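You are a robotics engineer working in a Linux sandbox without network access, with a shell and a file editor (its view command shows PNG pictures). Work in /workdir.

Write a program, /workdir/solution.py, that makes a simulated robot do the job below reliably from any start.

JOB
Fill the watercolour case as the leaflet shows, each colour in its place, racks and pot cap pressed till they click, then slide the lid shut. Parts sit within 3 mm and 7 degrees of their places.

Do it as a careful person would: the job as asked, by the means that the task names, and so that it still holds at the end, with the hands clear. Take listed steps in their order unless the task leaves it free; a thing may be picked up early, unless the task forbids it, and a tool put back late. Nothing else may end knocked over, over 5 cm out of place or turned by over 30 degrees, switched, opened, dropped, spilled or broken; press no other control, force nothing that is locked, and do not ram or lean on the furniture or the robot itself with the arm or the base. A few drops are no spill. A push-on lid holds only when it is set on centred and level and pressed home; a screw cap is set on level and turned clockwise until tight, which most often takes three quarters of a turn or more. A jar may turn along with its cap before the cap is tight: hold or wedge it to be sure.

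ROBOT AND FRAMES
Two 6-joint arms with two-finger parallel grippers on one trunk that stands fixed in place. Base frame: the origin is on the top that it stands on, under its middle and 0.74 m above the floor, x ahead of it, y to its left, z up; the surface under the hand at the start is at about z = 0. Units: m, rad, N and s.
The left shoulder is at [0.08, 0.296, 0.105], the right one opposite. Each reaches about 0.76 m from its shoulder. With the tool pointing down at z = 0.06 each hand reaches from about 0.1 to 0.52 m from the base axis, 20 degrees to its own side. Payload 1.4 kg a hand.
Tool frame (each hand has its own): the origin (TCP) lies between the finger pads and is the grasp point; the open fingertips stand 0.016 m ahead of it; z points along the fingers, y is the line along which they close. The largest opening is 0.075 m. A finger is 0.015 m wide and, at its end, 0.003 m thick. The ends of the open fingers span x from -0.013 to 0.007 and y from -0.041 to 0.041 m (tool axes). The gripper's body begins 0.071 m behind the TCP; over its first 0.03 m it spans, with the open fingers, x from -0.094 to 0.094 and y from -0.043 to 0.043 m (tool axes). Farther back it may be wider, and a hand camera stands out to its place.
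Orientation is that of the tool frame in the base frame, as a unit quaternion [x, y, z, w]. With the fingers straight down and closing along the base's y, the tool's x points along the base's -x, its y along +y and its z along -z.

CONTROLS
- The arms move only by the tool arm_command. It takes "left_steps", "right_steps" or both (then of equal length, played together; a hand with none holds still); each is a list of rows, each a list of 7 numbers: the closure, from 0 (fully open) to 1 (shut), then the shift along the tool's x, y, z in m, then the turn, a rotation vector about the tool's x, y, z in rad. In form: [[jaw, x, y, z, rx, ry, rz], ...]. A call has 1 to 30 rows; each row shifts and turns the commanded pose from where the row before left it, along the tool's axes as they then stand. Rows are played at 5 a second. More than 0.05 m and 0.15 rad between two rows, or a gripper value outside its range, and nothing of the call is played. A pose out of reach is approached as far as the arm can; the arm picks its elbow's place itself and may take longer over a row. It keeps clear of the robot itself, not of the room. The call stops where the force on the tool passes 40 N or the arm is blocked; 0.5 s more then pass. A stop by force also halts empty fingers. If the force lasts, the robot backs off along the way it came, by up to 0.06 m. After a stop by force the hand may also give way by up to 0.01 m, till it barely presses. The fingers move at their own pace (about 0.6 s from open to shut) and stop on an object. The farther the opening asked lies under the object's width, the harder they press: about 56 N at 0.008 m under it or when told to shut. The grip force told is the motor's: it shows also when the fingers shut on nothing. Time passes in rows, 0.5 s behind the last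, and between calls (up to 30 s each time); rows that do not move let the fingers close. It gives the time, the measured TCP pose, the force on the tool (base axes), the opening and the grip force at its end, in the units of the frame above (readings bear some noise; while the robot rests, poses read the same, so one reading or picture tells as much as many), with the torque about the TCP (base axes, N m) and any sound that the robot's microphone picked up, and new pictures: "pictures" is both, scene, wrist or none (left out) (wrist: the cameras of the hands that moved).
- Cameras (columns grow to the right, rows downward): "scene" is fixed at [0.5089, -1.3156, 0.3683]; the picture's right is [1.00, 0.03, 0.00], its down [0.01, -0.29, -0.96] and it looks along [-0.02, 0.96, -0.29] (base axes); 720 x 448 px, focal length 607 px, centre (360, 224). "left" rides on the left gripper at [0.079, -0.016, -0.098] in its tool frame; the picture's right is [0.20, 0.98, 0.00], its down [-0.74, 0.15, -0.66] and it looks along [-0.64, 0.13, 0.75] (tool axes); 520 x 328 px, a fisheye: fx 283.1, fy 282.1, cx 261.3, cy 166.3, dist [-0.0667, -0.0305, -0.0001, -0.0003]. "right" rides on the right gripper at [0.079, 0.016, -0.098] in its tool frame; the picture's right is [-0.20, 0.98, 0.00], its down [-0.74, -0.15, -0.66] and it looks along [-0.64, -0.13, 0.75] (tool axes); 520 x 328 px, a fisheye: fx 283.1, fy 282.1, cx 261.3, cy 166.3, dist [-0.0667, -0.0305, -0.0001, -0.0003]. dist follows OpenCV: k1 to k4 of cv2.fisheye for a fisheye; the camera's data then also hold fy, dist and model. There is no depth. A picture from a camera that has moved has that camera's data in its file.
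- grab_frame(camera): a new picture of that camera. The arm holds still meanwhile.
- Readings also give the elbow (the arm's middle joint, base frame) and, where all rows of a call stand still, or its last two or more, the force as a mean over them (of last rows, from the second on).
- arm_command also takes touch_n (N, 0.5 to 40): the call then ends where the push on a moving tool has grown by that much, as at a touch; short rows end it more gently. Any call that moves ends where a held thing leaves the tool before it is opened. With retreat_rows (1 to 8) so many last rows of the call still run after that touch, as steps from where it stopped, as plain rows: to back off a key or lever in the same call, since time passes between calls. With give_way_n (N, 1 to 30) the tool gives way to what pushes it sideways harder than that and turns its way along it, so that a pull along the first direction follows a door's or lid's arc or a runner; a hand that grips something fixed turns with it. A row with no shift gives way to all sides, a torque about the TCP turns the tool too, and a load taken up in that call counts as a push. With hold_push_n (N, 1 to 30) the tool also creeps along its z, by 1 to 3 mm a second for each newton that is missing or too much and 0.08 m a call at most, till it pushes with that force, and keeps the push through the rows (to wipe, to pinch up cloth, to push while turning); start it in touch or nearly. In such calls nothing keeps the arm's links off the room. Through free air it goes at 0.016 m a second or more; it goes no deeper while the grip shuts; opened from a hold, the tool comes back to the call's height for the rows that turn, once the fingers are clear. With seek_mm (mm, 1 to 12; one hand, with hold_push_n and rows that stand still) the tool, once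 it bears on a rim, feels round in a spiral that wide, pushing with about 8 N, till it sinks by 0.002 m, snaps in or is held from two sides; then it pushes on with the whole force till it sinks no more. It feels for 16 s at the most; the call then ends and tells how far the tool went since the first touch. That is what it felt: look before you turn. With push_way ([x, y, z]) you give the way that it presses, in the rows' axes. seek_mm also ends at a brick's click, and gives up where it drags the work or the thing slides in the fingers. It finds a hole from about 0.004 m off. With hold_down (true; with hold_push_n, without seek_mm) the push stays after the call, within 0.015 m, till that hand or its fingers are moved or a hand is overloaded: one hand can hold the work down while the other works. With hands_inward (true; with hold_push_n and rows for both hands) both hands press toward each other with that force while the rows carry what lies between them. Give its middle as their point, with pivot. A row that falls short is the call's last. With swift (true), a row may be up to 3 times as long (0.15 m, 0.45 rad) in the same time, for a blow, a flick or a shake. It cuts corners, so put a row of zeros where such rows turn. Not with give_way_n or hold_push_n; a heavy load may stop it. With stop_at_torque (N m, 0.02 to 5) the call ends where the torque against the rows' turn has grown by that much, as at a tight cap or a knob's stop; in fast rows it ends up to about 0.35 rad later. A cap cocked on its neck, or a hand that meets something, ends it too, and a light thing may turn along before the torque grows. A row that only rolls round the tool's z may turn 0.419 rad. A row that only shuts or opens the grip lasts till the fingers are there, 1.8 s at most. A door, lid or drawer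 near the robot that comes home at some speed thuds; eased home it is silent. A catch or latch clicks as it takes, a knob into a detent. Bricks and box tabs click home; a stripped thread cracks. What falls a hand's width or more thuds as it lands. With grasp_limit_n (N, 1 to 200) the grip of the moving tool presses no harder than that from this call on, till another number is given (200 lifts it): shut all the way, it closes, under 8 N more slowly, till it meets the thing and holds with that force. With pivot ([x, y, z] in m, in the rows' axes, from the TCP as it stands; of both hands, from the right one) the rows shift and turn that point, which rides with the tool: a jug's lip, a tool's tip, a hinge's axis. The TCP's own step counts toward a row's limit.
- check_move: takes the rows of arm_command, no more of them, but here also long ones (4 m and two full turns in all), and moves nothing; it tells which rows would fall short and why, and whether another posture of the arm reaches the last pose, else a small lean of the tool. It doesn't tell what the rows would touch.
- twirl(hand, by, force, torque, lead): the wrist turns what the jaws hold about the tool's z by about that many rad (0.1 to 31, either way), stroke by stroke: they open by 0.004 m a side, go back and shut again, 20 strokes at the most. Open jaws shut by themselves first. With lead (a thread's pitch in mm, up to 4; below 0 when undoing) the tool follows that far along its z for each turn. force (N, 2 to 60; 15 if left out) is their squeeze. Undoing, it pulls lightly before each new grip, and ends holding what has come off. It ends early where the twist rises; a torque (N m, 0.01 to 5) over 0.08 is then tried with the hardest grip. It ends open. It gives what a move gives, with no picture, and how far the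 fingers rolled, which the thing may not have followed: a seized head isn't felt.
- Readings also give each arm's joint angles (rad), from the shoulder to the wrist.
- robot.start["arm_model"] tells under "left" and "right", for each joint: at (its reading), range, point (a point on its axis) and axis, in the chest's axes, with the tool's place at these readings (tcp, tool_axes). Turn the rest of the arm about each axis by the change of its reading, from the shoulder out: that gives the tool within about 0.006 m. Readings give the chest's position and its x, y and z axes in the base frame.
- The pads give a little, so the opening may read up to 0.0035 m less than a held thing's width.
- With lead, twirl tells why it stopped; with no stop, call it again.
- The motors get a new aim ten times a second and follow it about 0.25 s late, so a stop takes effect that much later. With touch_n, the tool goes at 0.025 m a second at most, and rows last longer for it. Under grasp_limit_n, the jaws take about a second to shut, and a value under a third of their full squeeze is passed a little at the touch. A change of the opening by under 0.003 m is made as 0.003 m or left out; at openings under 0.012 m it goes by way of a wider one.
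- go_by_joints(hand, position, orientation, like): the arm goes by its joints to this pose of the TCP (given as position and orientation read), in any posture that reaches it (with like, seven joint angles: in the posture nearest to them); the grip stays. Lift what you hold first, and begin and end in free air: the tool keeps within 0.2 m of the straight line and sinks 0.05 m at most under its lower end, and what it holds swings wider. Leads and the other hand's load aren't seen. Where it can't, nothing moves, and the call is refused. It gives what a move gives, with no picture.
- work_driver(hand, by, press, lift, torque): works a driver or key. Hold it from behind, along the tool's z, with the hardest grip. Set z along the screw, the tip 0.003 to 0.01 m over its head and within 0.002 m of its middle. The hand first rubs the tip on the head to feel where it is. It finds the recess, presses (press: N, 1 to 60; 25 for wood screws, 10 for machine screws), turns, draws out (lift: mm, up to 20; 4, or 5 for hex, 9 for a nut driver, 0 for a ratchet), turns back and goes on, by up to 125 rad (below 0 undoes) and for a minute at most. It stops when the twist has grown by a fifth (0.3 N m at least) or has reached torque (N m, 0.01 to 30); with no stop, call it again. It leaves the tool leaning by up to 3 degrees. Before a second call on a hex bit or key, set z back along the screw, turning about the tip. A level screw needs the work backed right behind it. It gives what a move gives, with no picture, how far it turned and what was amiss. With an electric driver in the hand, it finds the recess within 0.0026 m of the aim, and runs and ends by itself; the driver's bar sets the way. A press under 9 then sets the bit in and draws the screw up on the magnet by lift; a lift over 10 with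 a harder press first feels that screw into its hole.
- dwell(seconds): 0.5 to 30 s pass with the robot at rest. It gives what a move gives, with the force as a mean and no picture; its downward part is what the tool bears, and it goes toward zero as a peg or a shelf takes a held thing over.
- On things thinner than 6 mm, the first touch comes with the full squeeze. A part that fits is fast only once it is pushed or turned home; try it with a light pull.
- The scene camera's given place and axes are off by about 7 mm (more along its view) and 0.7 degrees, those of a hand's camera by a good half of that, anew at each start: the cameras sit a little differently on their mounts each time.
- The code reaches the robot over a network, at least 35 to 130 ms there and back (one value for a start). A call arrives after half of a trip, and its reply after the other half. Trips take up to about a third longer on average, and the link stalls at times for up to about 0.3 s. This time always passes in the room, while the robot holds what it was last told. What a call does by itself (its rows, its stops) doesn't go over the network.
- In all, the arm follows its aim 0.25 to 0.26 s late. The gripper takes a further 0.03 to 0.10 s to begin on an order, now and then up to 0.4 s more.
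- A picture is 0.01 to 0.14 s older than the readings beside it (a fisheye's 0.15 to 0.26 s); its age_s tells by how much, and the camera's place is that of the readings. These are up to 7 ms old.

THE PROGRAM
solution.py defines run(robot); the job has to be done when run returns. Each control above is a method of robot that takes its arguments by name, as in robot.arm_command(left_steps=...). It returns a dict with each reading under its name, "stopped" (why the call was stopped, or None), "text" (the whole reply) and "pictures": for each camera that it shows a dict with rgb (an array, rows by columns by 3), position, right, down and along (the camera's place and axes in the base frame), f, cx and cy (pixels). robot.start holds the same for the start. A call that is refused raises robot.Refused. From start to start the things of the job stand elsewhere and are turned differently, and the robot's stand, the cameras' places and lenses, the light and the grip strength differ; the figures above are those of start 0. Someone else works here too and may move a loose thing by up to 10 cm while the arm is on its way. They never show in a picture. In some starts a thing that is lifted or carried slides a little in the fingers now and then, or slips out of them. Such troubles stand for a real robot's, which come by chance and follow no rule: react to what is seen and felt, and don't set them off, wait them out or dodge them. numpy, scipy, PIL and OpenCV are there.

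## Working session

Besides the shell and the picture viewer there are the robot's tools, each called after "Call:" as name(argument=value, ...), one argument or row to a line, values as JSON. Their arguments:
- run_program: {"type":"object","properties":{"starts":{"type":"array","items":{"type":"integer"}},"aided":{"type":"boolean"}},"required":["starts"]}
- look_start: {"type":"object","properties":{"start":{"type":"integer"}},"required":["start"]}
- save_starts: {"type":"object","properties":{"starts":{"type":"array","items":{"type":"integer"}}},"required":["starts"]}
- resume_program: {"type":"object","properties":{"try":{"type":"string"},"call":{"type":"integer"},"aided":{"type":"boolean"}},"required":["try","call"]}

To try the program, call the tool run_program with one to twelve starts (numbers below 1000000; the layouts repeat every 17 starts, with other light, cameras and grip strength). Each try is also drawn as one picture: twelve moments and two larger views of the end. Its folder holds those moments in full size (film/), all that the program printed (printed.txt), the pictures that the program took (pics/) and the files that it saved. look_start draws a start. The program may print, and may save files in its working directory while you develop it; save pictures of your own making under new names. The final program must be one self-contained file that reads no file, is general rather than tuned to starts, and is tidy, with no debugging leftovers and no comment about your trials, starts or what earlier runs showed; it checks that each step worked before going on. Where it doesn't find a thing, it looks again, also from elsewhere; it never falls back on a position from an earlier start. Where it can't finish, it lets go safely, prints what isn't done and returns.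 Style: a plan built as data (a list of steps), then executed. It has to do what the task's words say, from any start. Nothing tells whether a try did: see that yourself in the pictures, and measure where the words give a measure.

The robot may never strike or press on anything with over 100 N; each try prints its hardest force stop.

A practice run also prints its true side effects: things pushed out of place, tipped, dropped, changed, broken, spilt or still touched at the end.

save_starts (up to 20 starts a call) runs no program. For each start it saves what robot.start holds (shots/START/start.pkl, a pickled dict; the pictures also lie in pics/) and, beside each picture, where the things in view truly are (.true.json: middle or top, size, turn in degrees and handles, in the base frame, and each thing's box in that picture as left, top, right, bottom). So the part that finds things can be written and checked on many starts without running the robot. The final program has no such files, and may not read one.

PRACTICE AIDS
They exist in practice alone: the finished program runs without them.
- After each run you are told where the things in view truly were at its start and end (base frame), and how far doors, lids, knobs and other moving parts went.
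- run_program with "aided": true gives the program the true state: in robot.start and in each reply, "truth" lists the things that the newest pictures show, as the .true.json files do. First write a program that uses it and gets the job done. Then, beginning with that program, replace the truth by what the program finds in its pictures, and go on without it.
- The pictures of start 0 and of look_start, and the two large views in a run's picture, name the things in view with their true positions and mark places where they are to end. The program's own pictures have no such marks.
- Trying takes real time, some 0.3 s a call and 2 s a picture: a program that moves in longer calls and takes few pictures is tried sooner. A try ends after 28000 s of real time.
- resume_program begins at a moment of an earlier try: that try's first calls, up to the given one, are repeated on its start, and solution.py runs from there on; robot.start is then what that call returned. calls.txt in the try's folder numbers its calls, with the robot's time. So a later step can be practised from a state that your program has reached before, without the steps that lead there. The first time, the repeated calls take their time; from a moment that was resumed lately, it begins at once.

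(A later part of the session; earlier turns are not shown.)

```bash
cd /workdir && cat > t155.py <<'EOF'
# for each hand picture: the camera's given pose against the reading before it
from dl import *
import json,os
r=sys.argv[1];D=rundir(r);L=pickle.load(open(D+'/log.pkl','rb'))['log'];last=None;M={}
for c,n,k,rep in L:
    if n!='grab_frame': last=rep;continue
    a=k['camera'];f=D+'/pics/%03d_%s.json'%(c,a)
    if a=='scene' or not os.path.exists(f): continue
    d=json.load(open(f));T=pose(last[a+'_position'],Rotation.from_quat(last[a+'_orientation']).as_matrix())
    C=pose(d['position'],np.array([d['right'],d['down'],d['along']]).T);m=M.setdefault(a,inv(T)@C);e=between(T@m,C)
    if norm(e[:3])>.001 or c in map(int,sys.argv[2:]): print(c,a,mm(e),d.get('age_s'),last['clock'])
print(list(d))
EOF
python t155.py 071_start215 90 133 395 397; cat runs/071_start215/pics/090_left.json | tr -d ' \n' | cut -c1-600
```

```text
38 left [-46.6 84.8 120.6 | -25.1 55.0 108.9] 0.207 43.1
41 left [74.4 -195.8 24.2 | 19.5 -31.9 -155.0] 0.215 47.7
56 left [152.7 103.7 -26.9 | -5.2 23.5 134.1] 0.224 63.2
59 left [65.1 -234.1 20.2 | 3.1 1.4 -2.4] 0.233 69.7
109 left [-37.1 -227.9 -162.6 | 36.7 30.6 -167.5] 0.21 165.5
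121 left [5.6 18.3 92.4 | 17.0 -12.8 -52.2] 0.227 182.0
124 left [68.7 -71.8 34.5 | 12.1 28.1 -67.5] 0.225 185.7
148 left [-58.8 -202.1 25.6 | 37.3 55.9 -72.6] 0.237 230.4
151 left [51.4 55.3 10.8 | 2.6 55.1 -73.5] 0.228 233.1
231 left [41.8 -550.8 -20.5 | -14.4 0.6 107.9] 0.236 333.0
322 left [170.6 345.9 132.6 | -62.4 -40.7 124.5] 0.207 486.3
325 left [-112.3 -12.0 36.2 | 56.5 73.2 -98.4] 0.234 523.6
328 left [26.9 -166.8 120.9 | 70.0 19.2 -133.0] 0.236 527.6
360 left [-78.8 119.4 29.6 | 26.9 -8.7 -130.2] 0.234 580.5
367 left [121.8 119.1 12.0 | -29.4 -31.5 106.5] 0.206 593.4
421 left [-277.5 -387.6 -195.3 | 30.9 9.9 -166.4] 0.22 673.8
431 left [-124.1 -491.1 -132.5 | -31.6 -1.9 120.9] 0.22 689.5
440 left [-129.3 -33.1 -212.7 | 59.9 45.2 -106.2] 0.214 697.6
443 left [243.0 201.3 -139.4 | 44.2 20.6 -159.8] 0.232 702.5
449 left [-32.5 517.9 15.8 | -33.2 -2.3 94.4] 0.214 710.3
452 left [73.2 571.0 75.1 | 64.7 -1.4 -164.7] 0.237 712.7
455 left [333.6 470.2 29.2 | -51.0 -52.5 152.4] 0.221 716.6
458 left [286.4 233.2 24.9 | -35.4 -62.3 105.0] 0.219 720.1
461 left [81.5 -47.0 109.8 | -55.3 -43.5 77.3] 0.227 723.8
464 left [158.0 -200.1 134.8 | -59.2 -35.9 57.0] 0.236 726.2
467 left [132.0 -46.8 72.2 | 9.7 37.3 -86.7] 0.228 728.9
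503 left [231.8 -103.0 33.3 | 17.2 -28.3 -168.3] 0.207 776.0
596 left [-75.3 -313.3 58.3 | -64.9 12.2 54.2] 0.213 969.1
599 left [-119.0 -365.1 36.0 | -74.4 -10.7 21.7] 0.228 971.9
602 left [-24.8 -405.5 5.4 | -63.2 -6.8 40.1] 0.222 974.8
605 left [36.4 -350.0 -33.9 | -23.4 15.8 60.8] 0.227 977.6
949 left [-73.4 -69.2 94.0 | 9.7 -32.3 -111.4] 0.235 1533.1
952 left [-331.0 6.2 156.3 | -2.5 44.4 34.2] 0.219 1536.3
998 left [57.0 -264.9 113.3 | -56.5 11.1 41.5] 0.238 1599.9
1077 left [231.4 438.2 -12.1 | -9.7 -27.7 128.4] 0.215 1735.0
1080 left [170.3 460.4 -23.1 | -10.0 -19.4 99.4] 0.213 1737.9
1083 left [35.6 587.3 62.0 | 21.5 18.3 2.9] 0.226 1740.9
1086 left [-117.9 536.7 -2.1 | 23.7 44.3 27.6] 0.23 1743.3
1089 left [-22.1 194.0 -65.8 | 18.5 -20.3 104.2] 0.209 1747.4
1092 left [-70.1 239.2 -32.7 | 16.4 35.2 -48.5] 0.236 1753.5
1095 left [-296.0 150.8 25.5 | 0.5 48.3 -59.9] 0.231 1756.9
1098 left [-227.0 -112.9 35.3 | -6.6 68.6 -76.2] 0.234 1759.4
1101 left [-162.6 -217.0 -25.1 | 18.8 50.9 -67.0] 0.228 1762.2
1104 left [176.6 80.1 -21.3 | 17.1 46.1 -101.0] 0.228 1764.8
1107 left [139.5 66.1 -42.0 | 25.0 13.9 -87.7] 0.231 1767.3
1110 left [43.4 148.4 -29.7 | 17.5 44.9 -80.6] 0.215 1770.3
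1113 left [263.9 -27.8 -66.2 | 11.6 -10.0 -21.0] 0.208 1774.6
1116 left [473.1 -91.8 43.9 | -8.4 -4.7 -43.8] 0.206 1777.2
1119 left [363.5 80.4 29.6 | 26.0 8.2 -118.5] 0.225 1781.7
1122 left [350.2 -34.1 38.4 | 2.5 11.5 -135.3] 0.224 1783.9
1125 left [213.9 -255.7 44.9 | 1.7 32.1 -172.3] 0.23 1786.8
1291 left [283.7 772.0 -36.6 | 41.0 -41.5 37.8] 0.237 2064.1
1294 left [62.0 628.0 -45.4 | 44.6 -27.0 12.9] 0.219 2067.7
1462 left [311.2 609.9 12.6 | 21.1 -34.9 51.1] 0.225 2345.3
1465 left [409.1 343.1 38.5 | 30.2 -7.0 -102.4] 0.231 2352.6
1468 left [340.0 467.5 25.7 | -72.7 -25.4 159.8] 0.212 2358.0
1471 left [259.4 395.6 14.7 | -71.7 -26.2 147.3] 0.228 2360.9
1474 left [136.2 329.3 74.9 | -63.9 10.6 141.5] 0.218 2363.7
1596 left [-81.5 -302.2 -12.0 | -36.1 30.3 79.1] 0.214 2590.9
1599 left [137.0 -531.5 -10.2 | -48.5 3.8 30.8] 0.226 2594.1
1602 left [-6.0 -661.5 -51.1 | -86.3 -5.7 90.2] 0.207 2598.8
1605 left [-69.2 -162.9 -66.8 | -23.8 18.3 117.2] 0.212 2601.5
1608 left [-318.5 -341.8 -171.8 | 42.2 41.1 -152.8] 0.226 2605.8
1611 left [-91.8 -294.1 -111.9 | 9.3 -4.8 -139.0] 0.206 2608.4
1614 left [-355.0 -158.4 -137.4 | 41.8 -5.0 -106.2] 0.231 2611.9
1617 left [-280.5 -7.9 -32.3 | -0.9 -7.4 -49.7] 0.209 2619.1
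1620 left [-62.3 -20.9 -63.1 | 0.8 35.9 -35.5] 0.213 2622.3
1812 left [-209.7 -260.4 -102.2 | 7.2 -2.6 -110.8] 0.232 2937.4
1815 left [-151.1 -56.8 -94.6 | 14.5 -33.6 -78.2] 0.213 2941.2
1818 left [-354.4 202.3 -128.2 | 19.4 -7.4 -58.2] 0.227 2945.5
1821 left [-197.9 191.8 -95.0 | 5.7 5.8 -49.5] 0.219 2948.2
1824 left [-230.9 623.4 -83.0 | 12.9 -15.7 54.4] 0.224 2951.1
1827 left [4.0 234.1 -58.9 | 52.8 18.8 -60.7] 0.214 2956.2
1830 left [189.6 212.3 -23.4 | -56.4 8.0 157.3] 0.236 2961.0
1833 left [308.0 281.7 -47.2 | 17.2 -31.3 -164.0] 0.236 2963.5
1836 left [157.7 521.9 -1.1 | 68.4 -7.5 -149.2] 0.226 2967.2
1839 left [467.2 329.4 -36.8 | 58.1 4.1 -130.1] 0.227 2971.9
1842 left [227.0 789.5 -72.5 | 6.1 -26.3 73.0] 0.226 2979.2
1845 left [506.8 542.0 -93.1 | 12.1 -46.9 100.7] 0.206 2984.5
1849 left [158.0 -99.1 71.7 | -49.0 -31.5 70.2] 0.225 2998.0
1852 left [-238.0 -107.9 71.7 | -37.8 6.0 17.1] 0.213 3000.9
1855 left [-125.8 -62.7 62.8 | -30.5 6.9 6.3] 0.207 3003.4
1858 left [0.4 10.3 10.3 | -18.1 -20.1 11.7] 0.227 3005.8
1861 left [96.4 51.5 43.8 | 0.3 12.6 -79.0] 0.213 3008.5
1864 left [32.4 107.6 29.9 | 0.8 13.1 -71.5] 0.231 3010.8
1867 left [63.2 226.7 46.0 | -1.1 14.5 -80.4] 0.237 3013.9
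1870 left [413.4 9.4 -10.7 | 0.0 51.5 -130.6] 0.228 3016.8
1873 left [380.0 -15.5 -50.3 | 11.8 -4.2 -38.1] 0.208 3021.3
1876 left [448.7 -116.0 30.4 | -12.7 -8.2 -30.8] 0.209 3023.9
1923 left [278.1 220.3 111.5 | -32.5 -18.6 142.0] 0.223 3104.9
1926 left [391.8 252.5 163.7 | -66.5 -20.9 131.7] 0.204 3108.0
1929 left [399.4 358.2 105.7 | -40.8 -29.9 149.7] 0.234 3110.9
1932 left [261.1 374.0 55.1 | 8.6 -43.8 148.1] 0.22 3113.8
1935 left [89.2 516.6 98.5 | -13.3 5.6 177.2] 0.235 3147.5
1938 left [81.1 549.5 167.1 | 63.4 4.8 -152.7] 0.208 3150.8
1941 left [-63.2 65.1 100.9 | -12.5 -4.6 106.6] 0.212 3157.5
1944 left [-153.4 243.4 175.8 | -23.5 -52.6 123.5] 0.227 3161.0
1947 left [-83.8 99.5 86.6 | 0.0 4.8 33.5] 0.227 3164.7
1950 left [-120.2 213.1 115.4 | -8.7 -15.2 34.0] 0.232 3168.2
1953 left [-150.7 233.0 96.8 | 18.4 26.8 -55.1] 0.222 3171.8
1956 left [198.2 32.7 179.9 | -38.1 -33.4 73.0] 0.216 3175.3
2168 left [290.9 -508.4 48.6 | -62.5 -20.8 3.7] 0.225 3558.3
2171 left [224.7 -469.1 -38.8 | -74.7 -29.7 92.6] 0.225 3563.2
2174 left [76.6 -614.2 -95.4 | 19.8 -8.1 -163.6] 0.217 3567.7
2177 left [-174.0 -548.3 -153.8 | 0.7 33.1 -120.0] 0.232 3571.6
2423 left [498.8 -262.8 -129.8 | -6.0 -22.0 27.1] 0.226 3967.6
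2697 left [281.0 216.0 104.6 | -30.8 -17.3 139.8] 0.212 4415.9
2700 left [388.7 230.5 160.1 | -66.4 -14.4 126.1] 0.228 4419.0
2703 left [419.0 323.8 90.7 | -34.9 -28.5 143.2] 0.224 4421.9
2706 left [279.0 442.6 30.1 | 4.3 -58.0 151.5] 0.21 4424.8
2709 left [226.4 198.3 114.7 | 1.1 -20.3 75.0] 0.216 4460.4
2712 left [205.0 190.9 164.5 | -26.2 -39.3 83.8] 0.232 4464.0
2715 left [252.6 152.2 135.1 | -26.4 -3.1 96.6] 0.237 4467.7
2718 left [-65.3 240.7 10.0 | 44.9 -18.8 33.0] 0.226 4470.8
2721 left [-154.4 208.5 107.6 | 20.1 30.8 -58.6] 0.226 4474.7
2724 left [-50.8 140.1 159.6 | -21.7 -40.9 112.2] 0.205 4478.0
2727 left [-100.7 48.9 102.5 | -14.6 -4.0 116.4] 0.235 4481.7
2730 left [-227.5 216.4 176.4 | -29.2 -52.4 127.7] 0.219 4485.2
2733 left [-245.9 297.9 65.2 | 7.6 -32.7 123.5] 0.223 4488.7
2736 left [-287.1 37.3 145.3 | -28.8 -53.0 158.7] 0.224 4492.0
2794 left [-166.6 484.4 10.0 | 93.3 27.2 -148.4] 0.236 4588.1
2797 left [262.4 255.0 -27.9 | 49.2 -22.7 -151.5] 0.205 4592.6
2800 left [421.4 258.8 -42.2 | -1.7 -28.3 -95.6] 0.219 4596.3
2803 left [-138.4 596.8 -90.4 | 9.5 -15.0 38.7] 0.207 4602.7
2806 left [153.2 680.6 -110.6 | 34.2 -32.3 67.3] 0.231 4606.2
2809 left [-166.8 136.2 -87.7 | 23.0 -7.1 -32.5] 0.23 4612.1
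2812 left [-132.7 -81.5 -161.2 | 42.9 27.6 -47.5] 0.219 4614.9
2815 left [355.8 -222.1 -90.5 | 15.2 -2.3 -99.6] 0.232 4619.4
2941 left [-27.7 -136.3 -18.3 | -38.8 12.9 67.1] 0.218 4854.1
2944 left [-142.0 -35.0 -47.4 | -54.0 1.7 64.7] 0.212 4856.9
2947 left [88.4 -0.4 -17.4 | -36.5 25.9 111.0] 0.217 4860.7
['position', 'right', 'down', 'along', 'f', 'cx', 'cy', 'fy', 'dist', 'model', 'age_s']cat: runs/071_start215/pics/090_left.json: No such file or directory
```

```bash
cd /workdir && cat > t155.py <<'EOF'
# for each hand picture: the camera's given pose against the reading before it
from dl import *
import json,os
r=sys.argv[1];D=rundir(r);L=pickle.load(open(D+'/log.pkl','rb'))['log'];last=None;M={};out=[]
names=sorted((f for f in os.listdir(D+'/pics') if f.endswith('.json') and '.true' not in f and not f.startswith('000')),key=lambda f:int(f.split('_')[0]))
for c,n,k,rep in L:
    if n!='grab_frame': last=rep;continue
    if not names: break
    a=k['camera'];f=names.pop(0)
    if a=='scene': continue
    d=json.load(open(D+'/pics/'+f));T=pose(last[a+'_position'],Rotation.from_quat(last[a+'_orientation']).as_matrix())
    C=pose(d['position'],np.array([d['right'],d['down'],d['along']]).T);m=M.setdefault(a,inv(T)@C);e=between(T@m,C)
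    if norm(e[:3])>.0015 or c in map(int,sys.argv[2:]): out.append(' '.join(map(str,(c,f,mm(e),d.get('age_s'),last['clock']))))
print(len(out));print('\n'.join(out[:12]))
EOF
python t155.py 071_start215 90 133 395 397
```

```text
336
41 048_left.json [-0.1 1.9 0.2 | -0.1 0.1 -0.1] 0.236 47.7
44 052_left.json [0.0 2.1 0.3 | -0.1 0.1 -0.1] 0.211 50.6
47 056_left.json [1.5 1.2 0.4 | 0.1 0.1 -0.2] 0.224 55.0
50 059_left.json [1.1 1.5 0.4 | 0.0 0.1 -0.1] 0.233 57.7
53 063_left.json [1.6 1.5 0.2 | 0.1 0.2 -0.1] 0.217 60.7
56 066_left.json [1.7 0.9 0.4 | 0.1 0.0 -0.1] 0.236 63.2
59 070_left.json [-0.5 1.9 0.1 | -0.1 0.0 -0.1] 0.23 69.7
62 074_left.json [1.5 0.5 0.4 | 0.1 0.1 -0.1] 0.235 77.2
70 084_right.json [1.6 0.3 -0.0 | 0.0 0.1 0.1] 0.208 92.0
73 088_right.json [1.5 0.7 -0.2 | 0.0 0.1 0.0] 0.193 94.9
76 091_right.json [0.8 1.7 -0.0 | -0.1 0.1 0.1] 0.183 99.1
79 095_right.json [0.2 1.8 -0.1 | -0.2 0.1 0.2] 0.2 102.6
```

```bash
cd /workdir && sed -i 's/>.0015 or/>.004 or/' t155.py && python t155.py 071_start215 90 133 395 397
```

```text
4
90 109_left.json [-0.6 0.5 0.2 | -0.1 -0.1 -0.0] 0.21 142.3
133 159_left.json [-0.4 0.4 -0.3 | -0.1 0.1 -0.1] 0.225 206.8
395 440_left.json [0.3 0.0 -0.3 | -0.1 -0.0 -0.0] 0.214 639.3
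397 443_left.json [0.2 -0.2 -0.2 | -0.0 0.1 0.0] 0.232 642.2
```

```bash
cd /workdir && cat > t156.py <<'EOF'
# first spot after a plan: correction against the elbow's angle
from dl import *
import re,glob
rows=[]
for D in sorted(glob.glob('runs/071*')+glob.glob('runs/069*')):
    try: P=pickle.load(open(D+'/log.pkl','rb'))
    except Exception: continue
    L=P['log'];R={c:rep for c,n,k,rep in L if 'left_position' in rep};G={c:k['camera'] for c,n,k,rep in L if n=='grab_frame'};lags={l['call']:l for l in P['lags']};armed=False
    for l in open(D+'/notes.txt'):
        if ' == ' in l: armed=True
        m=re.match(r'(\d+) spot (\w+) \w+ (\[.*?\]) \[(\S+) (\S+) (\S+) \|',l)
        if m and armed:
            armed=False;c=int(m[1]);a=G.get(c)
            if not a or c-1 not in lags: continue
            j=np.array(R[c-1][a+'_joint angles'])/DEG;p=np.array(R[c-1][a+'_position']);out=unit((p-(0.06,0.3 if a=='left' else -.3,0))*(1,1,0));d=np.array(list(map(float,m.group(4,5,6))))
            lg=lags[c-1];path=np.vstack([lg['q0'],lg['path']])
            rows.append((j[3],D[-3:],c,a[0],m[2],max(map(float,re.findall(r'[\d.]+',m[3]))),d@out,d[2],np.round((path[-1]-path[-2])[1:4]/DEG),R[c-1]['clock']-R[max(k for k in R if k<c-1)]['clock']))
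rows.sort(key=lambda r:r[0])
for r in rows:
    if r[0]<41: print('%.0f %s %d %s %s %.2f out %.1f z %.1f %s %.1fs'%r)
print(len(rows))
EOF
python t156.py | head -70
```

```text
26 218 568 r pan 0.75 out 6.0 z -3.1 [ 1. -1.  1.] 3.3s
31 210 1176 r pot 0.62 out -4.7 z -8.9 [ 2. -4. -1.] 4.4s
32 219 699 r well 0.86 out -2.2 z -0.7 [ 2. -4.  3.] 2.7s
32 221 624 r cap 0.90 out -0.4 z 0.9 [ 2. -2.  0.] 4.0s
33 215 395 l rack 0.71 out -7.9 z 12.1 [ 2. -3.  0.] 4.4s
33 220 482 r well 0.91 out 4.6 z 0.6 [ 2. -2. -1.] 6.5s
33 202 3723 r cap 0.32 out 0.6 z -0.1 [ 0.  4. -3.] 6.5s
33 205 903 r lid 0.88 out 1.5 z 3.3 [ 1. -2.  1.] 3.9s
33 203 512 r well 0.88 out 2.5 z 0.1 [ 2. -3. -0.] 6.5s
34 211 474 r pan 0.80 out 1.2 z 0.3 [ 2. -3.  0.] 5.5s
34 201 522 r pan 0.87 out 0.0 z 0.3 [ 1. -2. -0.] 1.8s
35 215 133 l rack 0.62 out 4.1 z 10.8 [ 2. -4.  3.] 5.3s
35 201 483 r pan 0.80 out -0.9 z 1.3 [ 2. -3.  0.] 4.6s
36 209 2460 r lid 0.84 out -1.5 z 2.7 [ 1. -2.  0.] 6.7s
36 209 2389 r cap 0.58 out -0.4 z 1.6 [ 1. -2.  0.] 1.2s
36 207 700 r well 0.72 out 4.4 z 1.2 [ 1. -1.  0.] 6.7s
36 207 1017 r lid 0.78 out -4.0 z 3.3 [ 2. -2. -1.] 2.9s
37 220 692 r cap 0.00 out 8.4 z 0.0 [ 0.  3. -3.] 6.4s
37 203 913 r cap 0.59 out -1.1 z -0.9 [ 0.  4. -3.] 5.7s
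37 216 961 r cap 0.95 out -0.1 z 2.5 [ 2. -3. -1.] 4.3s
37 203 1657 r cap 0.50 out 10.8 z -1.1 [ 1. -2.  1.] 1.8s
37 201 303 r pan 0.64 out 4.9 z -0.9 [ 1. -2. -0.] 1.4s
37 218 680 r pan 0.79 out 0.1 z -0.5 [ 2. -3.  0.] 4.7s
38 218 386 r pan 0.75 out -7.2 z 4.4 [ 0.  4. -3.] 1.4s
39 215 90 l rack 0.38 out 8.6 z -0.1 [ 3. -3.  0.] 3.6s
39 201 234 r pan 0.73 out -4.5 z 3.2 [ 1. -2. -0.] 6.8s
39 201 70 r rack 0.93 out -2.1 z 0.2 [ 1. -0. -0.] 6.2s
39 218 281 r pan 0.69 out -5.6 z 3.7 [ 1. -2. -0.] 6.5s
40 218 68 r rack 0.16 out 1.5 z 1.7 [ 1. -2.  0.] 6.8s
40 210 2164 r cap 0.37 out 4.4 z 0.7 [ 0. -1.  0.] 1.0s
40 213 554 l pot 0.79 out 1.5 z 1.3 [ 0. -0.  0.] 5.5s
40 214 1020 r cap 0.81 out -0.9 z -0.6 [ 0.  4. -4.] 1.2s
41 218 533 r pan 0.85 out 4.2 z -0.4 [ 1. -2. -1.] 5.8s
41 214 1220 r brush 0.78 out 2.0 z -3.6 [ 1. -1. -0.] 0.7s
672
```

```bash
cd /workdir && cat x22.t; cat > x30.py <<'EOF'
RESUME = ('071_start215', 's1')
def experiment(w):
    arm, room = w.arms[0], w.room
    w.use(arm)
    arm.opening = 0.055
    rack = min((p for p in room.parts if p.kind is RACK_KIND), key=lambda p: norm(p.middle - (0.49, 0.53, 0)))
    def look(tag):
        v = room.look(arm)
        T = sweep(v, rack.kind.wire, rack.T, 0.04, 3, 0.06)
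        f = fit(v, rack.kind.wire, T, (0.004, 0.004, 0.01, 0.02, 0.02, 0.05), (8, 6, 4, 2.5))
        note(tag, np.round(arm.motor / DEG), '%.2f' % f.score, between(rack.T, f.T), arm.force)
    q = np.array([29.129, 51.833, 38.786, 82.044, 0.874, 2.403]) * DEG
    room.travel(arm, q, still=2)
    look('a'); look('b'); arm.read(w.robot.dwell(seconds=2)); look('c')
    T = forward(arm.root, q)
    for dz, dr in ((-0.02, 0), (-0.04, 0), (0, 0), (0.02, 0), (0, -0.03), (0, -0.06), (0, 0)):
        arm.glide(pose(dz * UP + dr * unit((T[:3, 3] - arm.root) * (1, 1, 0))) @ T, still=2); look('%.2f %.2f' % (dz, dr))
EOF
./build.sh dev.py x30.py; grep " s1 " runs/071_start215/notes.txt
```

```text
RESUME = ('@R', '@C')
def experiment(w):
    global QUIET
    QUIET = True
    for s in PLAN[@E:]: w.done[s.name] = None
    w.misfits.clear()
    if RESUME[1][0] == 't': w.recover(False)
    global TRIES
    TRIES = 4
    left = work(w)
    print("LEFT", [s.name for s in left][:2], "real %.0f" % (_time.time() - T0))
85 STEP warm rack s1 154s
```

Call:
resume_program(
  try="071_start215",
  call=85,
)

```text
start 215: the program ran to its end; ended at 165 s after 22 calls; force stops 0; side effects: none; picture: runs/073_start215/film.png
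truly, at the start (base frame, m): watercolour case middle [0.297, 0.238, 0.026], turned -159.0 degrees; paint pan middle [0.238, 0.6, 0.013], turned 21.0 degrees; paint pan middle [0.341, 0.647, 0.013], turned 125.0 degrees; paint pan middle [0.286, 0.443, 0.013], turned 32.0 degrees; paint pan middle [0.401, 0.656, 0.013], turned -132.0 degrees; paint pan middle [0.208, 0.653, 0.013], turned 57.0 degrees; paint pan middle [0.411, 0.429, 0.013], turned 127.0 degrees; paint pan middle [0.186, 0.43, 0.01], turned 179.0 degrees; paint pan middle [0.492, 0.426, 0.013], turned -130.0 degrees; paint pan middle [0.291, 0.63, 0.013], turned 2.0 degrees; paint pan middle [0.347, 0.438, 0.013], turned -116.0 degrees; mixing well middle [0.06, -0.094, 0.009], turned -170.0 degrees; mixing well middle [0.249, -0.214, 0.012], turned -23.0 degrees; rinsing pot middle [0.306, -0.185, 0.018], turned -1.0 degrees; travel brush middle [0.307, -0.071, 0.018], turned -90.0 degrees; sliding lid middle [0.417, -0.079, 0.025], turned 93.0 degrees
truly, at the end (base frame, m): watercolour case middle [0.297, 0.238, 0.026], turned -159.0 degrees; paint pan middle [0.341, 0.647, 0.013], turned 125.0 degrees; paint pan middle [0.286, 0.443, 0.013], turned 32.0 degrees; paint pan middle [0.401, 0.656, 0.013], turned -132.0 degrees; paint pan middle [0.411, 0.429, 0.013], turned 127.0 degrees; paint pan middle [0.186, 0.43, 0.01], turned 179.0 degrees; paint pan middle [0.492, 0.426, 0.013], turned -130.0 degrees; paint pan middle [0.291, 0.63, 0.013], turned 2.0 degrees; paint pan middle [0.347, 0.438, 0.013], turned -116.0 degrees; mixing well middle [0.06, -0.094, 0.009], turned -170.0 degrees; rinsing pot middle [0.306, -0.185, 0.018], turned -1.0 degrees; travel brush middle [0.307, -0.071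, 0.018], turned -90.0 degrees; sliding lid middle [0.417, -0.079, 0.025], turned 93.0 degrees; pan rack middle [0.493, 0.645, 0.011], turned 69.0 degrees; pan rack middle [0.494, 0.52, 0.011], turned 31.0 degrees; pot cap middle [0.194, 0.025, 0.009], turned 73.0 degrees
90 a [28000.0 52000.0 38000.0 | 4297.2 114.6 57.3] 0.44 [27.7 15.9 2.8 | -1.7 3.0 -0.1] [-6.  -2.9 -1.8]
91 b [28000.0 52000.0 38000.0 | 4297.2 114.6 57.3] 0.86 [11.1 6.5 12.7 | 1.1 -1.5 -0.1] [-6.  -2.9 -1.8]
93 c [27000.0 52000.0 38000.0 | 4297.2 114.6 57.3] 0.87 [3.7 2.5 3.3 | -0.1 0.5 -0.1] [-4.9 -1.4 -2.3]
95 -0.02 0.00 [28000.0 50000.0 46000.0 | 3953.4 57.3 -0.0] 0.85 [2.9 1.8 3.0 | 0.1 0.1 -0.1] [5.9 3.4 2. ]
97 -0.04 0.00 [28000.0 50000.0 52000.0 | 3666.9 57.3 57.3] 0.75 [2.2 1.0 3.2 | 0.1 -0.0 -0.3] [6.1 2.  0.1]
99 0.00 0.00 [28000.0 52000.0 39000.0 | 4354.5 57.3 0.0] 0.87 [4.6 2.4 3.3 | -0.0 0.3 -0.0] [-3.8 -1.7 -2.7]
101 0.02 0.00 [28000.0 55000.0 26000.0 | 3953.4 57.3 0.0] 0.46 [24.3 14.6 10.0 | -0.9 2.9 1.7] [-9.3 -5.4 -5.5]
103 0.00 -0.03 [28000.0 41000.0 58000.0 | 3896.1 57.3 -0.0] 0.84 [-4.2 -2.4 -1.9 | -0.6 1.2 0.0] [5.8 1.4 0.8]
105 0.00 -0.06 [28000.0 32000.0 71000.0 | 3552.3 57.3 0.0] 0.79 [-0.2 -0.6 2.3 | -0.0 0.4 -0.1] [3.7 2.1 1.6]
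107 0.00 0.00 [28000.0 52000.0 38000.0 | 4297.2 57.3 57.3] 0.46 [11.3 7.2 9.4 | -3.6 7.2 0.1] [-5.8 -3.5 -2.4]
```

```bash
cd /workdir && cat > x30.py <<'EOF'
RESUME = ('071_start215', 's1')
def experiment(w):
    arm, room = w.arms[0], w.room
    w.use(arm)
    arm.opening = 0.055
    rack = min((p for p in room.parts if p.kind is RACK_KIND), key=lambda p: norm(p.middle - (0.49, 0.53, 0)))
    def series(tag, n=7):
        t0 = arm.reply['clock']
        rs = [w.robot.grab_frame(camera='left') for _ in range(n)]
        m0 = arm.motor; arm.read(w.robot.dwell(seconds=0.5))
        note(tag, 'dt %.2f' % (arm.reply['clock'] - t0 - .5), 'motor', list(np.round(m0 / DEG, 1)[1:4]), list(np.round(arm.motor / DEG, 1)[1:4]))
        for r in rs:
            v = View(r['pictures']['left']); given = v.T[:3, 3].copy()
            v.arm, v.motor, v.way, v.gap, v.bodies = arm, arm.motor, arm.way, arm.gap, room.bodies(arm, arm.q); arm.locate(v); arm.mask(v)
            T = sweep(v, rack.kind.wire, rack.T, 0.04, 3, 0.06)
            f = fit(v, rack.kind.wire, T, (0.004, 0.004, 0.01, 0.02, 0.05, 0.05), (12, 8, 6, 4, 2.5))
            note('  %.2f' % f.score, between(rack.T, f.T), given / MM, r['pictures']['left']['age_s'])
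    q = np.array([29.129, 51.833, 38.786, 82.044, 0.874, 2.403]) * DEG
    room.travel(arm, q, still=2); series('travel')
    T = forward(arm.root, q); back = pose(-0.06 * unit((T[:3, 3] - arm.root) * (1, 1, 0))) @ T
    arm.glide(back, still=2); arm.glide(T, still=0); series('still 0')
    arm.glide(back, still=2); arm.glide(T, still=5); series('still 5', 3)
EOF
./build.sh dev.py x30.py
```

```text
(no output)
```

Call:
resume_program(
  try="071_start215",
  call=85,
)

```text
start 215: the program ran to its end; ended at 163 s after 28 calls; force stops 0; side effects: none; picture: runs/074_start215/film.png
truly, at the start (base frame, m): watercolour case middle [0.297, 0.238, 0.026], turned -159.0 degrees; paint pan middle [0.238, 0.6, 0.013], turned 21.0 degrees; paint pan middle [0.341, 0.647, 0.013], turned 125.0 degrees; paint pan middle [0.286, 0.443, 0.013], turned 32.0 degrees; paint pan middle [0.401, 0.656, 0.013], turned -132.0 degrees; paint pan middle [0.208, 0.653, 0.013], turned 57.0 degrees; paint pan middle [0.411, 0.429, 0.013], turned 127.0 degrees; paint pan middle [0.186, 0.43, 0.01], turned 179.0 degrees; paint pan middle [0.492, 0.426, 0.013], turned -130.0 degrees; paint pan middle [0.291, 0.63, 0.013], turned 2.0 degrees; paint pan middle [0.347, 0.438, 0.013], turned -116.0 degrees; mixing well middle [0.06, -0.094, 0.009], turned -170.0 degrees; mixing well middle [0.249, -0.214, 0.012], turned -23.0 degrees; rinsing pot middle [0.306, -0.185, 0.018], turned -1.0 degrees; travel brush middle [0.307, -0.071, 0.018], turned -90.0 degrees; sliding lid middle [0.417, -0.079, 0.025], turned 93.0 degrees
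truly, at the end (base frame, m): watercolour case middle [0.297, 0.238, 0.026], turned -159.0 degrees; paint pan middle [0.341, 0.647, 0.013], turned 125.0 degrees; paint pan middle [0.286, 0.443, 0.013], turned 32.0 degrees; paint pan middle [0.401, 0.656, 0.013], turned -132.0 degrees; paint pan middle [0.411, 0.429, 0.013], turned 127.0 degrees; paint pan middle [0.186, 0.43, 0.01], turned 179.0 degrees; paint pan middle [0.492, 0.426, 0.013], turned -130.0 degrees; paint pan middle [0.291, 0.63, 0.013], turned 2.0 degrees; paint pan middle [0.347, 0.438, 0.013], turned -116.0 degrees; mixing well middle [0.06, -0.094, 0.009], turned -170.0 degrees; rinsing pot middle [0.306, -0.185, 0.018], turned -1.0 degrees; travel brush middle [0.307, -0.071, 0.018], turned -90.0 degrees; sliding lid middle [0.417, -0.079, 0.025], turned 93.0 degrees; pan rack middle [0.493, 0.645, 0.011], turned 69.0 degrees; pan rack middle [0.494, 0.52, 0.011], turned 31.0 degrees; pot cap middle [0.194, 0.025, 0.009], turned 73.0 degrees
97 travel dt 0.80 motor [np.float64(51.5), np.float64(38.1), np.float64(75.3)] [np.float64(51.5), np.float64(37.7), np.float64(75.1)]
97   0.42 [16.8 8.6 23.8 | -4.2 9.6 -0.1] [414.1 467.2 160.8] 0.214
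97   0.41 [13.5 6.4 26.9 | -5.6 10.8 0.0] [414.1 467.2 160.8] 0.23
97   0.41 [13.1 6.4 23.9 | -5.7 10.7 0.1] [414.1 467.2 160.7] 0.213
97   0.47 [17.4 11.8 18.8 | 0.5 7.0 2.4] [414.1 467.2 160.7] 0.21
97   0.47 [16.7 11.3 18.2 | 0.4 7.2 2.4] [414.1 467.2 160.7] 0.226
97   0.46 [17.0 9.2 17.6 | -2.4 6.0 0.1] [414.1 467.3 160.7] 0.233
97   0.45 [16.1 8.7 15.9 | -2.5 6.2 -0.1] [414.2 467.3 160.7] 0.216
107 still 0 dt 0.90 motor [np.float64(50.7), np.float64(39.3), np.float64(74.4)] [np.float64(51.1), np.float64(38.7), np.float64(75.6)]
107   0.87 [9.0 6.4 14.0 | 0.9 -0.9 0.1] [411.3 469.2 160.7] 0.206
107   0.86 [9.3 6.5 15.2 | 0.8 -1.3 0.1] [410.3 468.5 160.7] 0.212
107   0.86 [9.9 6.8 16.3 | 1.2 -1.5 0.1] [409.6 467.9 160.6] 0.229
107   0.85 [10.9 7.3 17.4 | 1.2 -1.8 0.1] [409.4 467.8 160.8] 0.236
107   0.45 [8.1 7.7 14.3 | 2.0 10.7 2.4] [409.5 467.8 161. ] 0.219
107   0.47 [9.6 9.0 12.2 | -0.4 9.2 2.7] [409.5 467.9 161.1] 0.225
107   0.46 [10.2 8.9 13.3 | -0.4 9.3 2.8] [409.6 468.  161.3] 0.232
113 still 5 dt 0.70 motor [np.float64(51.6), np.float64(37.6), np.float64(75.2)] [np.float64(51.7), np.float64(37.4), np.float64(75.3)]
113   0.88 [5.9 4.8 4.8 | 0.5 0.1 0.0] [413.9 469.7 162. ] 0.219
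113   0.88 [5.3 4.5 4.0 | 0.3 0.2 0.0] [413.9 469.8 162. ] 0.225
113   0.87 [4.5 4.0 3.2 | 0.1 0.3 0.0] [414.  469.8 162. ] 0.208
```

```bash
cd /workdir && cat > x30.py <<'EOF'
RESUME = ('071_start215', 's1')
def experiment(w):
    arm, room = w.arms[0], w.room
    w.use(arm)
    arm.opening = 0.055
    rack = min((p for p in room.parts if p.kind is RACK_KIND), key=lambda p: norm(p.middle - (0.49, 0.53, 0)))
    def look():
        v = room.look(arm)
        fs = [fit(v, rack.kind.wire, sweep(v, rack.kind.wire, shift(z=z) @ rack.T, 0.03, 3, 0.06), (0.004, 0.004, 0.01, 0.02, 0.03, 0.05), (8, 6, 4, 2.5)) for z in (0, 0.015)]
        f = max(fs, key=lambda f: f.score); d = between(rack.T, f.T) / MM
        return '%.1f(%.0f,%.0f)' % (f.score, d[0] * .88 + d[1] * .47, d[2])
    q = np.array([29.129, 51.833, 38.786, 82.044, 0.874, 2.403]) * DEG
    T = forward(arm.root, q); out = unit((T[:3, 3] - arm.root) * (1, 1, 0)); back = arm.reach((pose(-0.15 * out + 0.05 * UP) @ T)[None])[0]
    for dr in (-0.03, -0.018, -0.009, 0, 0.006, 0.011):
        room.travel(arm, back, still=2); room.travel(arm, arm.reach((pose(dr * out) @ T)[None])[0], still=2)
        r = [look()]
        for k in range(4): arm.play([], still=1); r.append(look())
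        note('elbow %.0f' % (arm.motor[2] / DEG), *r)
EOF
./build.sh dev.py x30.py
```

```text
(no output)
```

Call:
resume_program(
  try="071_start215",
  call=85,
)

```text
start 215: the program ran to its end; ended at 213 s after 80 calls; force stops 0; side effects: none; picture: runs/075_start215/film.png
truly, at the start (base frame, m): watercolour case middle [0.297, 0.238, 0.026], turned -159.0 degrees; paint pan middle [0.238, 0.6, 0.013], turned 21.0 degrees; paint pan middle [0.341, 0.647, 0.013], turned 125.0 degrees; paint pan middle [0.286, 0.443, 0.013], turned 32.0 degrees; paint pan middle [0.401, 0.656, 0.013], turned -132.0 degrees; paint pan middle [0.208, 0.653, 0.013], turned 57.0 degrees; paint pan middle [0.411, 0.429, 0.013], turned 127.0 degrees; paint pan middle [0.186, 0.43, 0.01], turned 179.0 degrees; paint pan middle [0.492, 0.426, 0.013], turned -130.0 degrees; paint pan middle [0.291, 0.63, 0.013], turned 2.0 degrees; paint pan middle [0.347, 0.438, 0.013], turned -116.0 degrees; mixing well middle [0.06, -0.094, 0.009], turned -170.0 degrees; mixing well middle [0.249, -0.214, 0.012], turned -23.0 degrees; rinsing pot middle [0.306, -0.185, 0.018], turned -1.0 degrees; travel brush middle [0.307, -0.071, 0.018], turned -90.0 degrees; sliding lid middle [0.417, -0.079, 0.025], turned 93.0 degrees
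truly, at the end (base frame, m): watercolour case middle [0.297, 0.238, 0.026], turned -159.0 degrees; paint pan middle [0.341, 0.647, 0.013], turned 125.0 degrees; paint pan middle [0.286, 0.443, 0.013], turned 32.0 degrees; paint pan middle [0.401, 0.656, 0.013], turned -132.0 degrees; paint pan middle [0.411, 0.429, 0.013], turned 127.0 degrees; paint pan middle [0.186, 0.43, 0.01], turned 179.0 degrees; paint pan middle [0.492, 0.426, 0.013], turned -130.0 degrees; paint pan middle [0.347, 0.438, 0.013], turned -116.0 degrees; mixing well middle [0.06, -0.094, 0.009], turned -170.0 degrees; rinsing pot middle [0.306, -0.185, 0.018], turned -1.0 degrees; travel brush middle [0.307, -0.071, 0.018], turned -90.0 degrees; sliding lid middle [0.417, -0.079, 0.025], turned 93.0 degrees; pan rack middle [0.493, 0.645, 0.011], turned 69.0 degrees; pan rack middle [0.494, 0.52, 0.011], turned 31.0 degrees; pot cap middle [0.194, 0.025, 0.009], turned 73.0 degrees; parts board middle [0.35, 0.547, 0.003], turned -90.0 degrees
100 elbow 59 0.8(0,1) 0.8(0,1) 0.8(0,1) 0.9(1,1) 0.9(1,1)
113 elbow 50 0.9(3,3) 0.9(2,2) 0.9(2,2) 0.9(2,2) 0.8(2,2)
126 elbow 46 0.9(6,6) 0.9(3,2) 0.9(3,2) 0.9(3,2) 0.9(3,2)
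139 elbow 38 0.8(20,21) 0.9(4,3) 0.9(4,3) 0.9(4,3) 0.9(4,3)
152 elbow 31 0.4(22,13) 0.9(16,14) 0.9(9,6) 0.9(9,6) 0.9(9,6)
165 elbow 31 0.4(21,14) 0.9(16,14) 0.9(10,7) 0.9(10,7) 0.9(10,7)
```

```bash
cd /workdir && python - <<'EOF'
from ed import *
sub('src/d_arm.py','''        self.play(aims, pace, still, **options)
        if still and not np.any(forces)''','''        calm = int(10 * ramp(last[2], 0.9, 0.55)) * (still > 1)     # a stretched arm is slow to come to rest
        self.play(aims, pace, still + calm, **options)
        if still and not np.any(forces)''')
sub('src/k_handler.py','''            self.room.phantoms.append((kind, part.middle))
            raise Trouble(f"the {kind.name} was not gripped")''','''            self.room.phantoms.append((kind, part.middle))
            arm.grip(max(grasp.opening, min(arm.gap + 0.01, FULL_GAP)))
            raise Trouble(f"the {kind.name} was not gripped")''')
sub('src/k_handler.py','arm.gap > arm.opening + 0.002:','arm.gap > arm.opening + (0.002 if arm.opening else 0.001):')
EOF
grep -n "def ramp" -A2 src/a_geometry.py; cat src/i_find.py; cat src/m_plan.py
```

```text
143:def ramp(value, low, high):
144-    return np.clip((value - low) / (high - low), 0, 1)
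145-


# ---------------------------------------------------------------- finding the parts

VIEW_NOISE = np.diag([0.001, 0.001, 0.0004, 0.004, 0.004, 0.01]) ** 2
PLAN_HEIGHTS = MM * np.array([11, 15.5, 22, 30])


def top_tone(view, kind, T):
    """The tone of the middle of a part's upper face, on the scale of the ground round it; None if hidden."""
    top = np.abs(T[2, :3]) > 0.7
    spots = np.c_[(*combinations(*([np.sign(T[2, k])] if top[k] else np.linspace(-0.55, 0.55, 5) for k in range(3))),)]
    middle = kind.middle - (0.02, 0, 0) * np.array(kind is BRUSH_KIND)
    face = view.project(apply(T, middle + spots * kind.half))
    ground = view.project(apply(T, middle) * (1, 1, 0) + ring(38, 0, ANY)[:, :3])
    face, ground = (sample(view.tone, pixels)[view.sees(pixels)] for pixels in (face, ground))
    return TABLE_TONE * np.median(face, 0) / np.median(ground.max(1)) if len(face) > 8 < len(ground) else None


def depth_noise(view, kind, T):
    """One picture tells a small part's distance only roughly."""
    ray = np.r_[unit(apply(T, kind.middle) - view.eye), 0, 0, 0]
    return np.outer(ray, ray) * (0.00003 / kind.half.max()) ** 2


def examine(kind, T, views, spread, wire=None, noise=VIEW_NOISE, **options):
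    """A part as fitted near T in several views, scored by how well they bear it out."""
    doubt, scores, weights, tones = np.diag(np.square(spread)), [], [], []
    for view in views:
        error = noise + depth_noise(view, kind, T) * (wire is not None)
        found = fit(view, wire or kind.wire, T, doubt + error, (9, 6, 4, 2.5), paint_at(view, kind, T), **options)
        share = found.count / len((wire or kind.wire)(apply(inv(T), view.eye), T[2, :3]))
        if share < 0.3:
            continue
        scores.append(found.score)
        weights.append(share ** 2 * (0.05 + worth(view, apply(T, kind.middle))))
        tones.append(top_tone(view, kind, found.T))
        if found.score > 0.3:
            T = nudge(T, doubt @ np.linalg.solve(doubt + error, between(T, found.T)))
            doubt = np.linalg.inv(np.linalg.inv(doubt) + np.linalg.solve(np.eye(6) + found.info @ error, found.info))
    tones = [tone for tone in tones if tone is not None]
    return Part(kind, T, np.dot(scores, weights) / (sum(weights) + 0.02), np.median(tones, 0) if tones else None)


def best_views(views, kind, T, count=3):
    corners = apply(T, np.vstack([kind.corners[:8], kind.middle]))
    worths = [worth(view, corners).mean() * view.sees(view.project(corners)).mean() ** 2 for view in views]
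    return [views[k] for k in np.argsort(worths)[::-1][:count] if worths[k] > 0.15 * max(worths)]


def resting_part(room, kind, T, views):
    """The part that lies at about the level pose T, flat or leaning on an edge."""
    guesses = [room.settled(kind, T, grow) for grow in (0.002, -0.002)]
    views, parts = best_views(views, kind, guesses[0]), []
    for guess in guesses[:1 + (norm(between(*guesses)[3:]) > 0.05)]:
        spread = (0.003, 0.003, 0.0003, 0.008, 0.008, min(0.1, 0.003 / kind.half.max()))
        if kind is LID_KIND or norm(between(T, guess)[3:]) > 0.03:
            spread = np.maximum(spread, (0, 0, 0.0015, 0.04, 0.04, 0))
        parts.append(examine(kind, guess, views, spread))
    return parts[-1] if parts[-1].score > parts[0].score + 0.04 else parts[0]


def merit(room, part):
    """A part's score, less for a wrong colour, as of a pan whose paint another one has."""
    if part.kind is LID_KIND:
        return part.score
    if part.tone is None:
        return part.score - 0.15
    strange = unlike(part.tone, TOP_TONES[part.kind.name])
    if part.kind is PAN_KIND and part.T[2, 2] > 0.7:
        part.paints = [part.tone]
        strange = match_paints(room.parts + [part])[1] - match_paints(room.parts)[1]
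    return part.score - 0.02 * max(0, strange - 4)


def candidates(room, views, kind, rest, plan_at):
    """Level poses at which a part may lie one way up, the likeliest first."""
    if kind is BRUSH_KIND:
        return [T @ rot_z(end) @ shift(-MM * (BRUSH_BUTT + BRUSH_NECK) / 2) @ rest
                for T in red_streaks(views, room.bench) for end in HALF_TURN]
    wire = kind.wire(apply(inv(rest), 9 * UP), rest[2, :3])
    wire = np.c_[apply(rest, wire[:, :3]), wire[:, 3:6] @ rest[:3, :3].T]
    plan = plan_at(PLAN_HEIGHTS[np.abs(PLAN_HEIGHTS - np.median(wire[:, 2]) - MM * kind.propped).argmin()])
    standing = abs(rest[2, 2]) > 0.9
    places = plan.blue_spots() if kind is CAP_KIND and standing else []
    places += plan.peaks(wire, 0 if kind.round and standing else np.pi)
    return [level(T) @ rot_z(end) @ rest for T in places for end in HALF_TURN[:2 - standing]]


def parts_in_case(room, kind, rest, views, plans, leaning):
    """The parts that may have fallen into the case and lie there about one way up, or lean far over from that."""
    leans = rot(apply(rot_z(np.arange(6) * np.pi / 3), np.array([0.6, 0, 0]))) if leaning else [np.eye(4)]
    guesses = []
    for floor, plan_at in plans.items() if views else ():
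        places = [T for T in candidates(room, views, kind, rest, plan_at) if room.case.covers(Part(kind, T)) and room.vacant(Part(kind, T))]
        for T in places[:2 if leaning else 5]:
            middle = apply(T, kind.middle)
            guesses += [pose(middle + floor * UP) @ lean @ pose(-middle) @ T for lean in leans]
    parts = [examine(kind, T, views, (0.003, 0.003, 0.004, 0.25, 0.25, 0.15), hidden=room.behind_walls) for T in guesses]
    return list(filter(room.bears, parts))


def find_parts(room, views, points, case_views=(), least=0.45):
    """Add to the room's parts those missing ones that the views show among the points, or in the case."""
    hulls = [apply(room.case.T, CASE_KIND.corners), apply(room.leaflet, MM * leaflet_corners())]
    views = [view.without(hulls) for view in views]

    def plans(views, ground, points):
        return cache(lambda height: Mosaic(views, ground, points[:, :2].min(0), points[:, :2].max(0), height))

    def belief(part):
        """A part's merit, less if it lies in an unlikely way or place, or where a close look has found none."""
        ups = np.abs(part.T[2, :3]) > 0.7
        unlikely = 0 if part.T[2, 2] > 0.7 or part.kind is BRUSH_KIND else 0.08 if ups[0] or part.kind.round else 0.15
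        if room.case.covers(part) and not any(other.kind is part.kind and other.seat is None for other in room.carried):
            unlikely += 0.2
        misses = sum(kind is part.kind and norm(place - part.middle) < 0.012 for kind, place in room.phantoms)
        return merit(room, part) - unlikely - 0.07 * min(misses, 2)

    def rank(part):
        return belief(part) - 0.12 * room.case.covers(part)     # the case is full of edges that deceive

    plan_at = plans(views, room.ground, points)
    floors = {z: plans(case_views, lambda points, soft, z=z: z + 0 * points[..., 0], hulls[0]) for z in MM * np.array([FLOOR + 1, 21, 28, 36])}
    for kinds in LOOK_ALIKES:
        found = []
        for way_up, leaning in [(k, False) for k in range(len(kinds[0].rests))] + [(0, True)]:
            for kind in filter(room.missing, kinds):
                rest, outside, inside = kind.rests[way_up], views, case_views
                if kind is PAN_KIND and way_up:     # with its paint hidden it looks like any white corner
                    white = [apply(part.T, bar) for part in room.parts for bar in WHITE_BARS.get(part.kind, ())]
                    outside, inside = ([view.without(white) for view in some] for some in (views, case_views))
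                if not leaning:
                    places = [T for T in candidates(room, views, kind, rest, plan_at) if room.vacant(Part(kind, T))]
                    found += [resting_part(room, kind, T, outside) for T in places[:2 * room.missing(kind) + 8]]
                found += parts_in_case(room, kind, rest, inside, floors, leaning)
            for part in sorted(found, key=rank, reverse=True):
                if room.missing(part.kind) and (belief(part) > least if leaning else rank(part) > 0.56) and room.vacant(part):
                    room.parts.append(replace(part, score=belief(part)))
    room.name_paints()


# ---------------------------------------------------------------- the job, in the leaflet's order

PLAN = [
    Step("look over the bench", Worker.look_over),
    Step("warm rack", Worker.install, RACK_KIND, Worker.corner_in, (*RACK_SEATS[0], 11), 2),
    Step("click the warm rack", Worker.click),
    Step("cool rack", Worker.install, RACK_KIND, Worker.corner_in, (*RACK_SEATS[1], 11), 2),
    Step("click the cool rack", Worker.click),
    *(Step(f"{colour} pan", Worker.install, PAN_KIND, Worker.tilt_in,
           (RACK_SEATS[k // 5][0] + CELL_PITCH * (k % 5 - 2), RACK_SEATS[k // 5][1], 14), 7, colour)
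      for k, colour in enumerate(PAINTS)),
    Step("inner well", Worker.install, WELL_KIND, Worker.nudge_in, (*WELL_SEATS[0], 12.4), 6),
    Step("outer well", Worker.install, WELL_KIND, Worker.nudge_in, (*WELL_SEATS[1], 12.4), 6),
    Step("pot", Worker.install, POT_KIND, Worker.nudge_in, (*POT_SEAT, 12.4), 6),
    Step("pot cap", Worker.install, CAP_KIND, Worker.nudge_in, (*POT_SEAT, 30.4), 6),
    Step("click the pot cap", Worker.click),
    Step("brush", Worker.install, BRUSH_KIND, Worker.lay_in, (-41.3, 0, 31), 4),
    Step("lid", Worker.install, LID_KIND, Worker.thread_in, (CASE_LENGTH + LID[0], 0, CASE_HEIGHT)),
    Step("shut the lid", Worker.shut),
    Step("put the board back", Worker.tidy),
    Step("take the hands away", Worker.rest),
]
TRIES = 12


def work(worker):
    """Do the first step that isn't done, over and over, till none is left or one has failed too often."""
    failures, troubled = Counter(), False
    while (steps := [step for step in PLAN if step.name not in worker.done]) and failures[steps[0].name] < TRIES:
        step = steps[0]
        try:
            if troubled:
                worker.recover(everywhere=failures[step.name] % 3 == 2)
            note("STEP", step.name, None if troubled else checkpoint(worker, "s%d" % PLAN.index(step)))
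            worker.done[step.name], troubled = step.action(worker, step), False
        except Exception as trouble:
            note("EXC", "" if isinstance(trouble, Trouble) else traceback.format_exc(limit=-3))
            print(f"{step.name}: {trouble}")
            note("TROUBLE", step.name, trouble, checkpoint(worker, "t%d" % sum(failures.values())))
            failures[step.name] += 1
            troubled = True
    return steps


def run(robot):
    worker = Worker(robot)
    left = work(worker)
    if left:
        worker.give_up()
    print("Not done: " + ", ".join(step.name for step in left) if left else "The case is filled and shut.")
```

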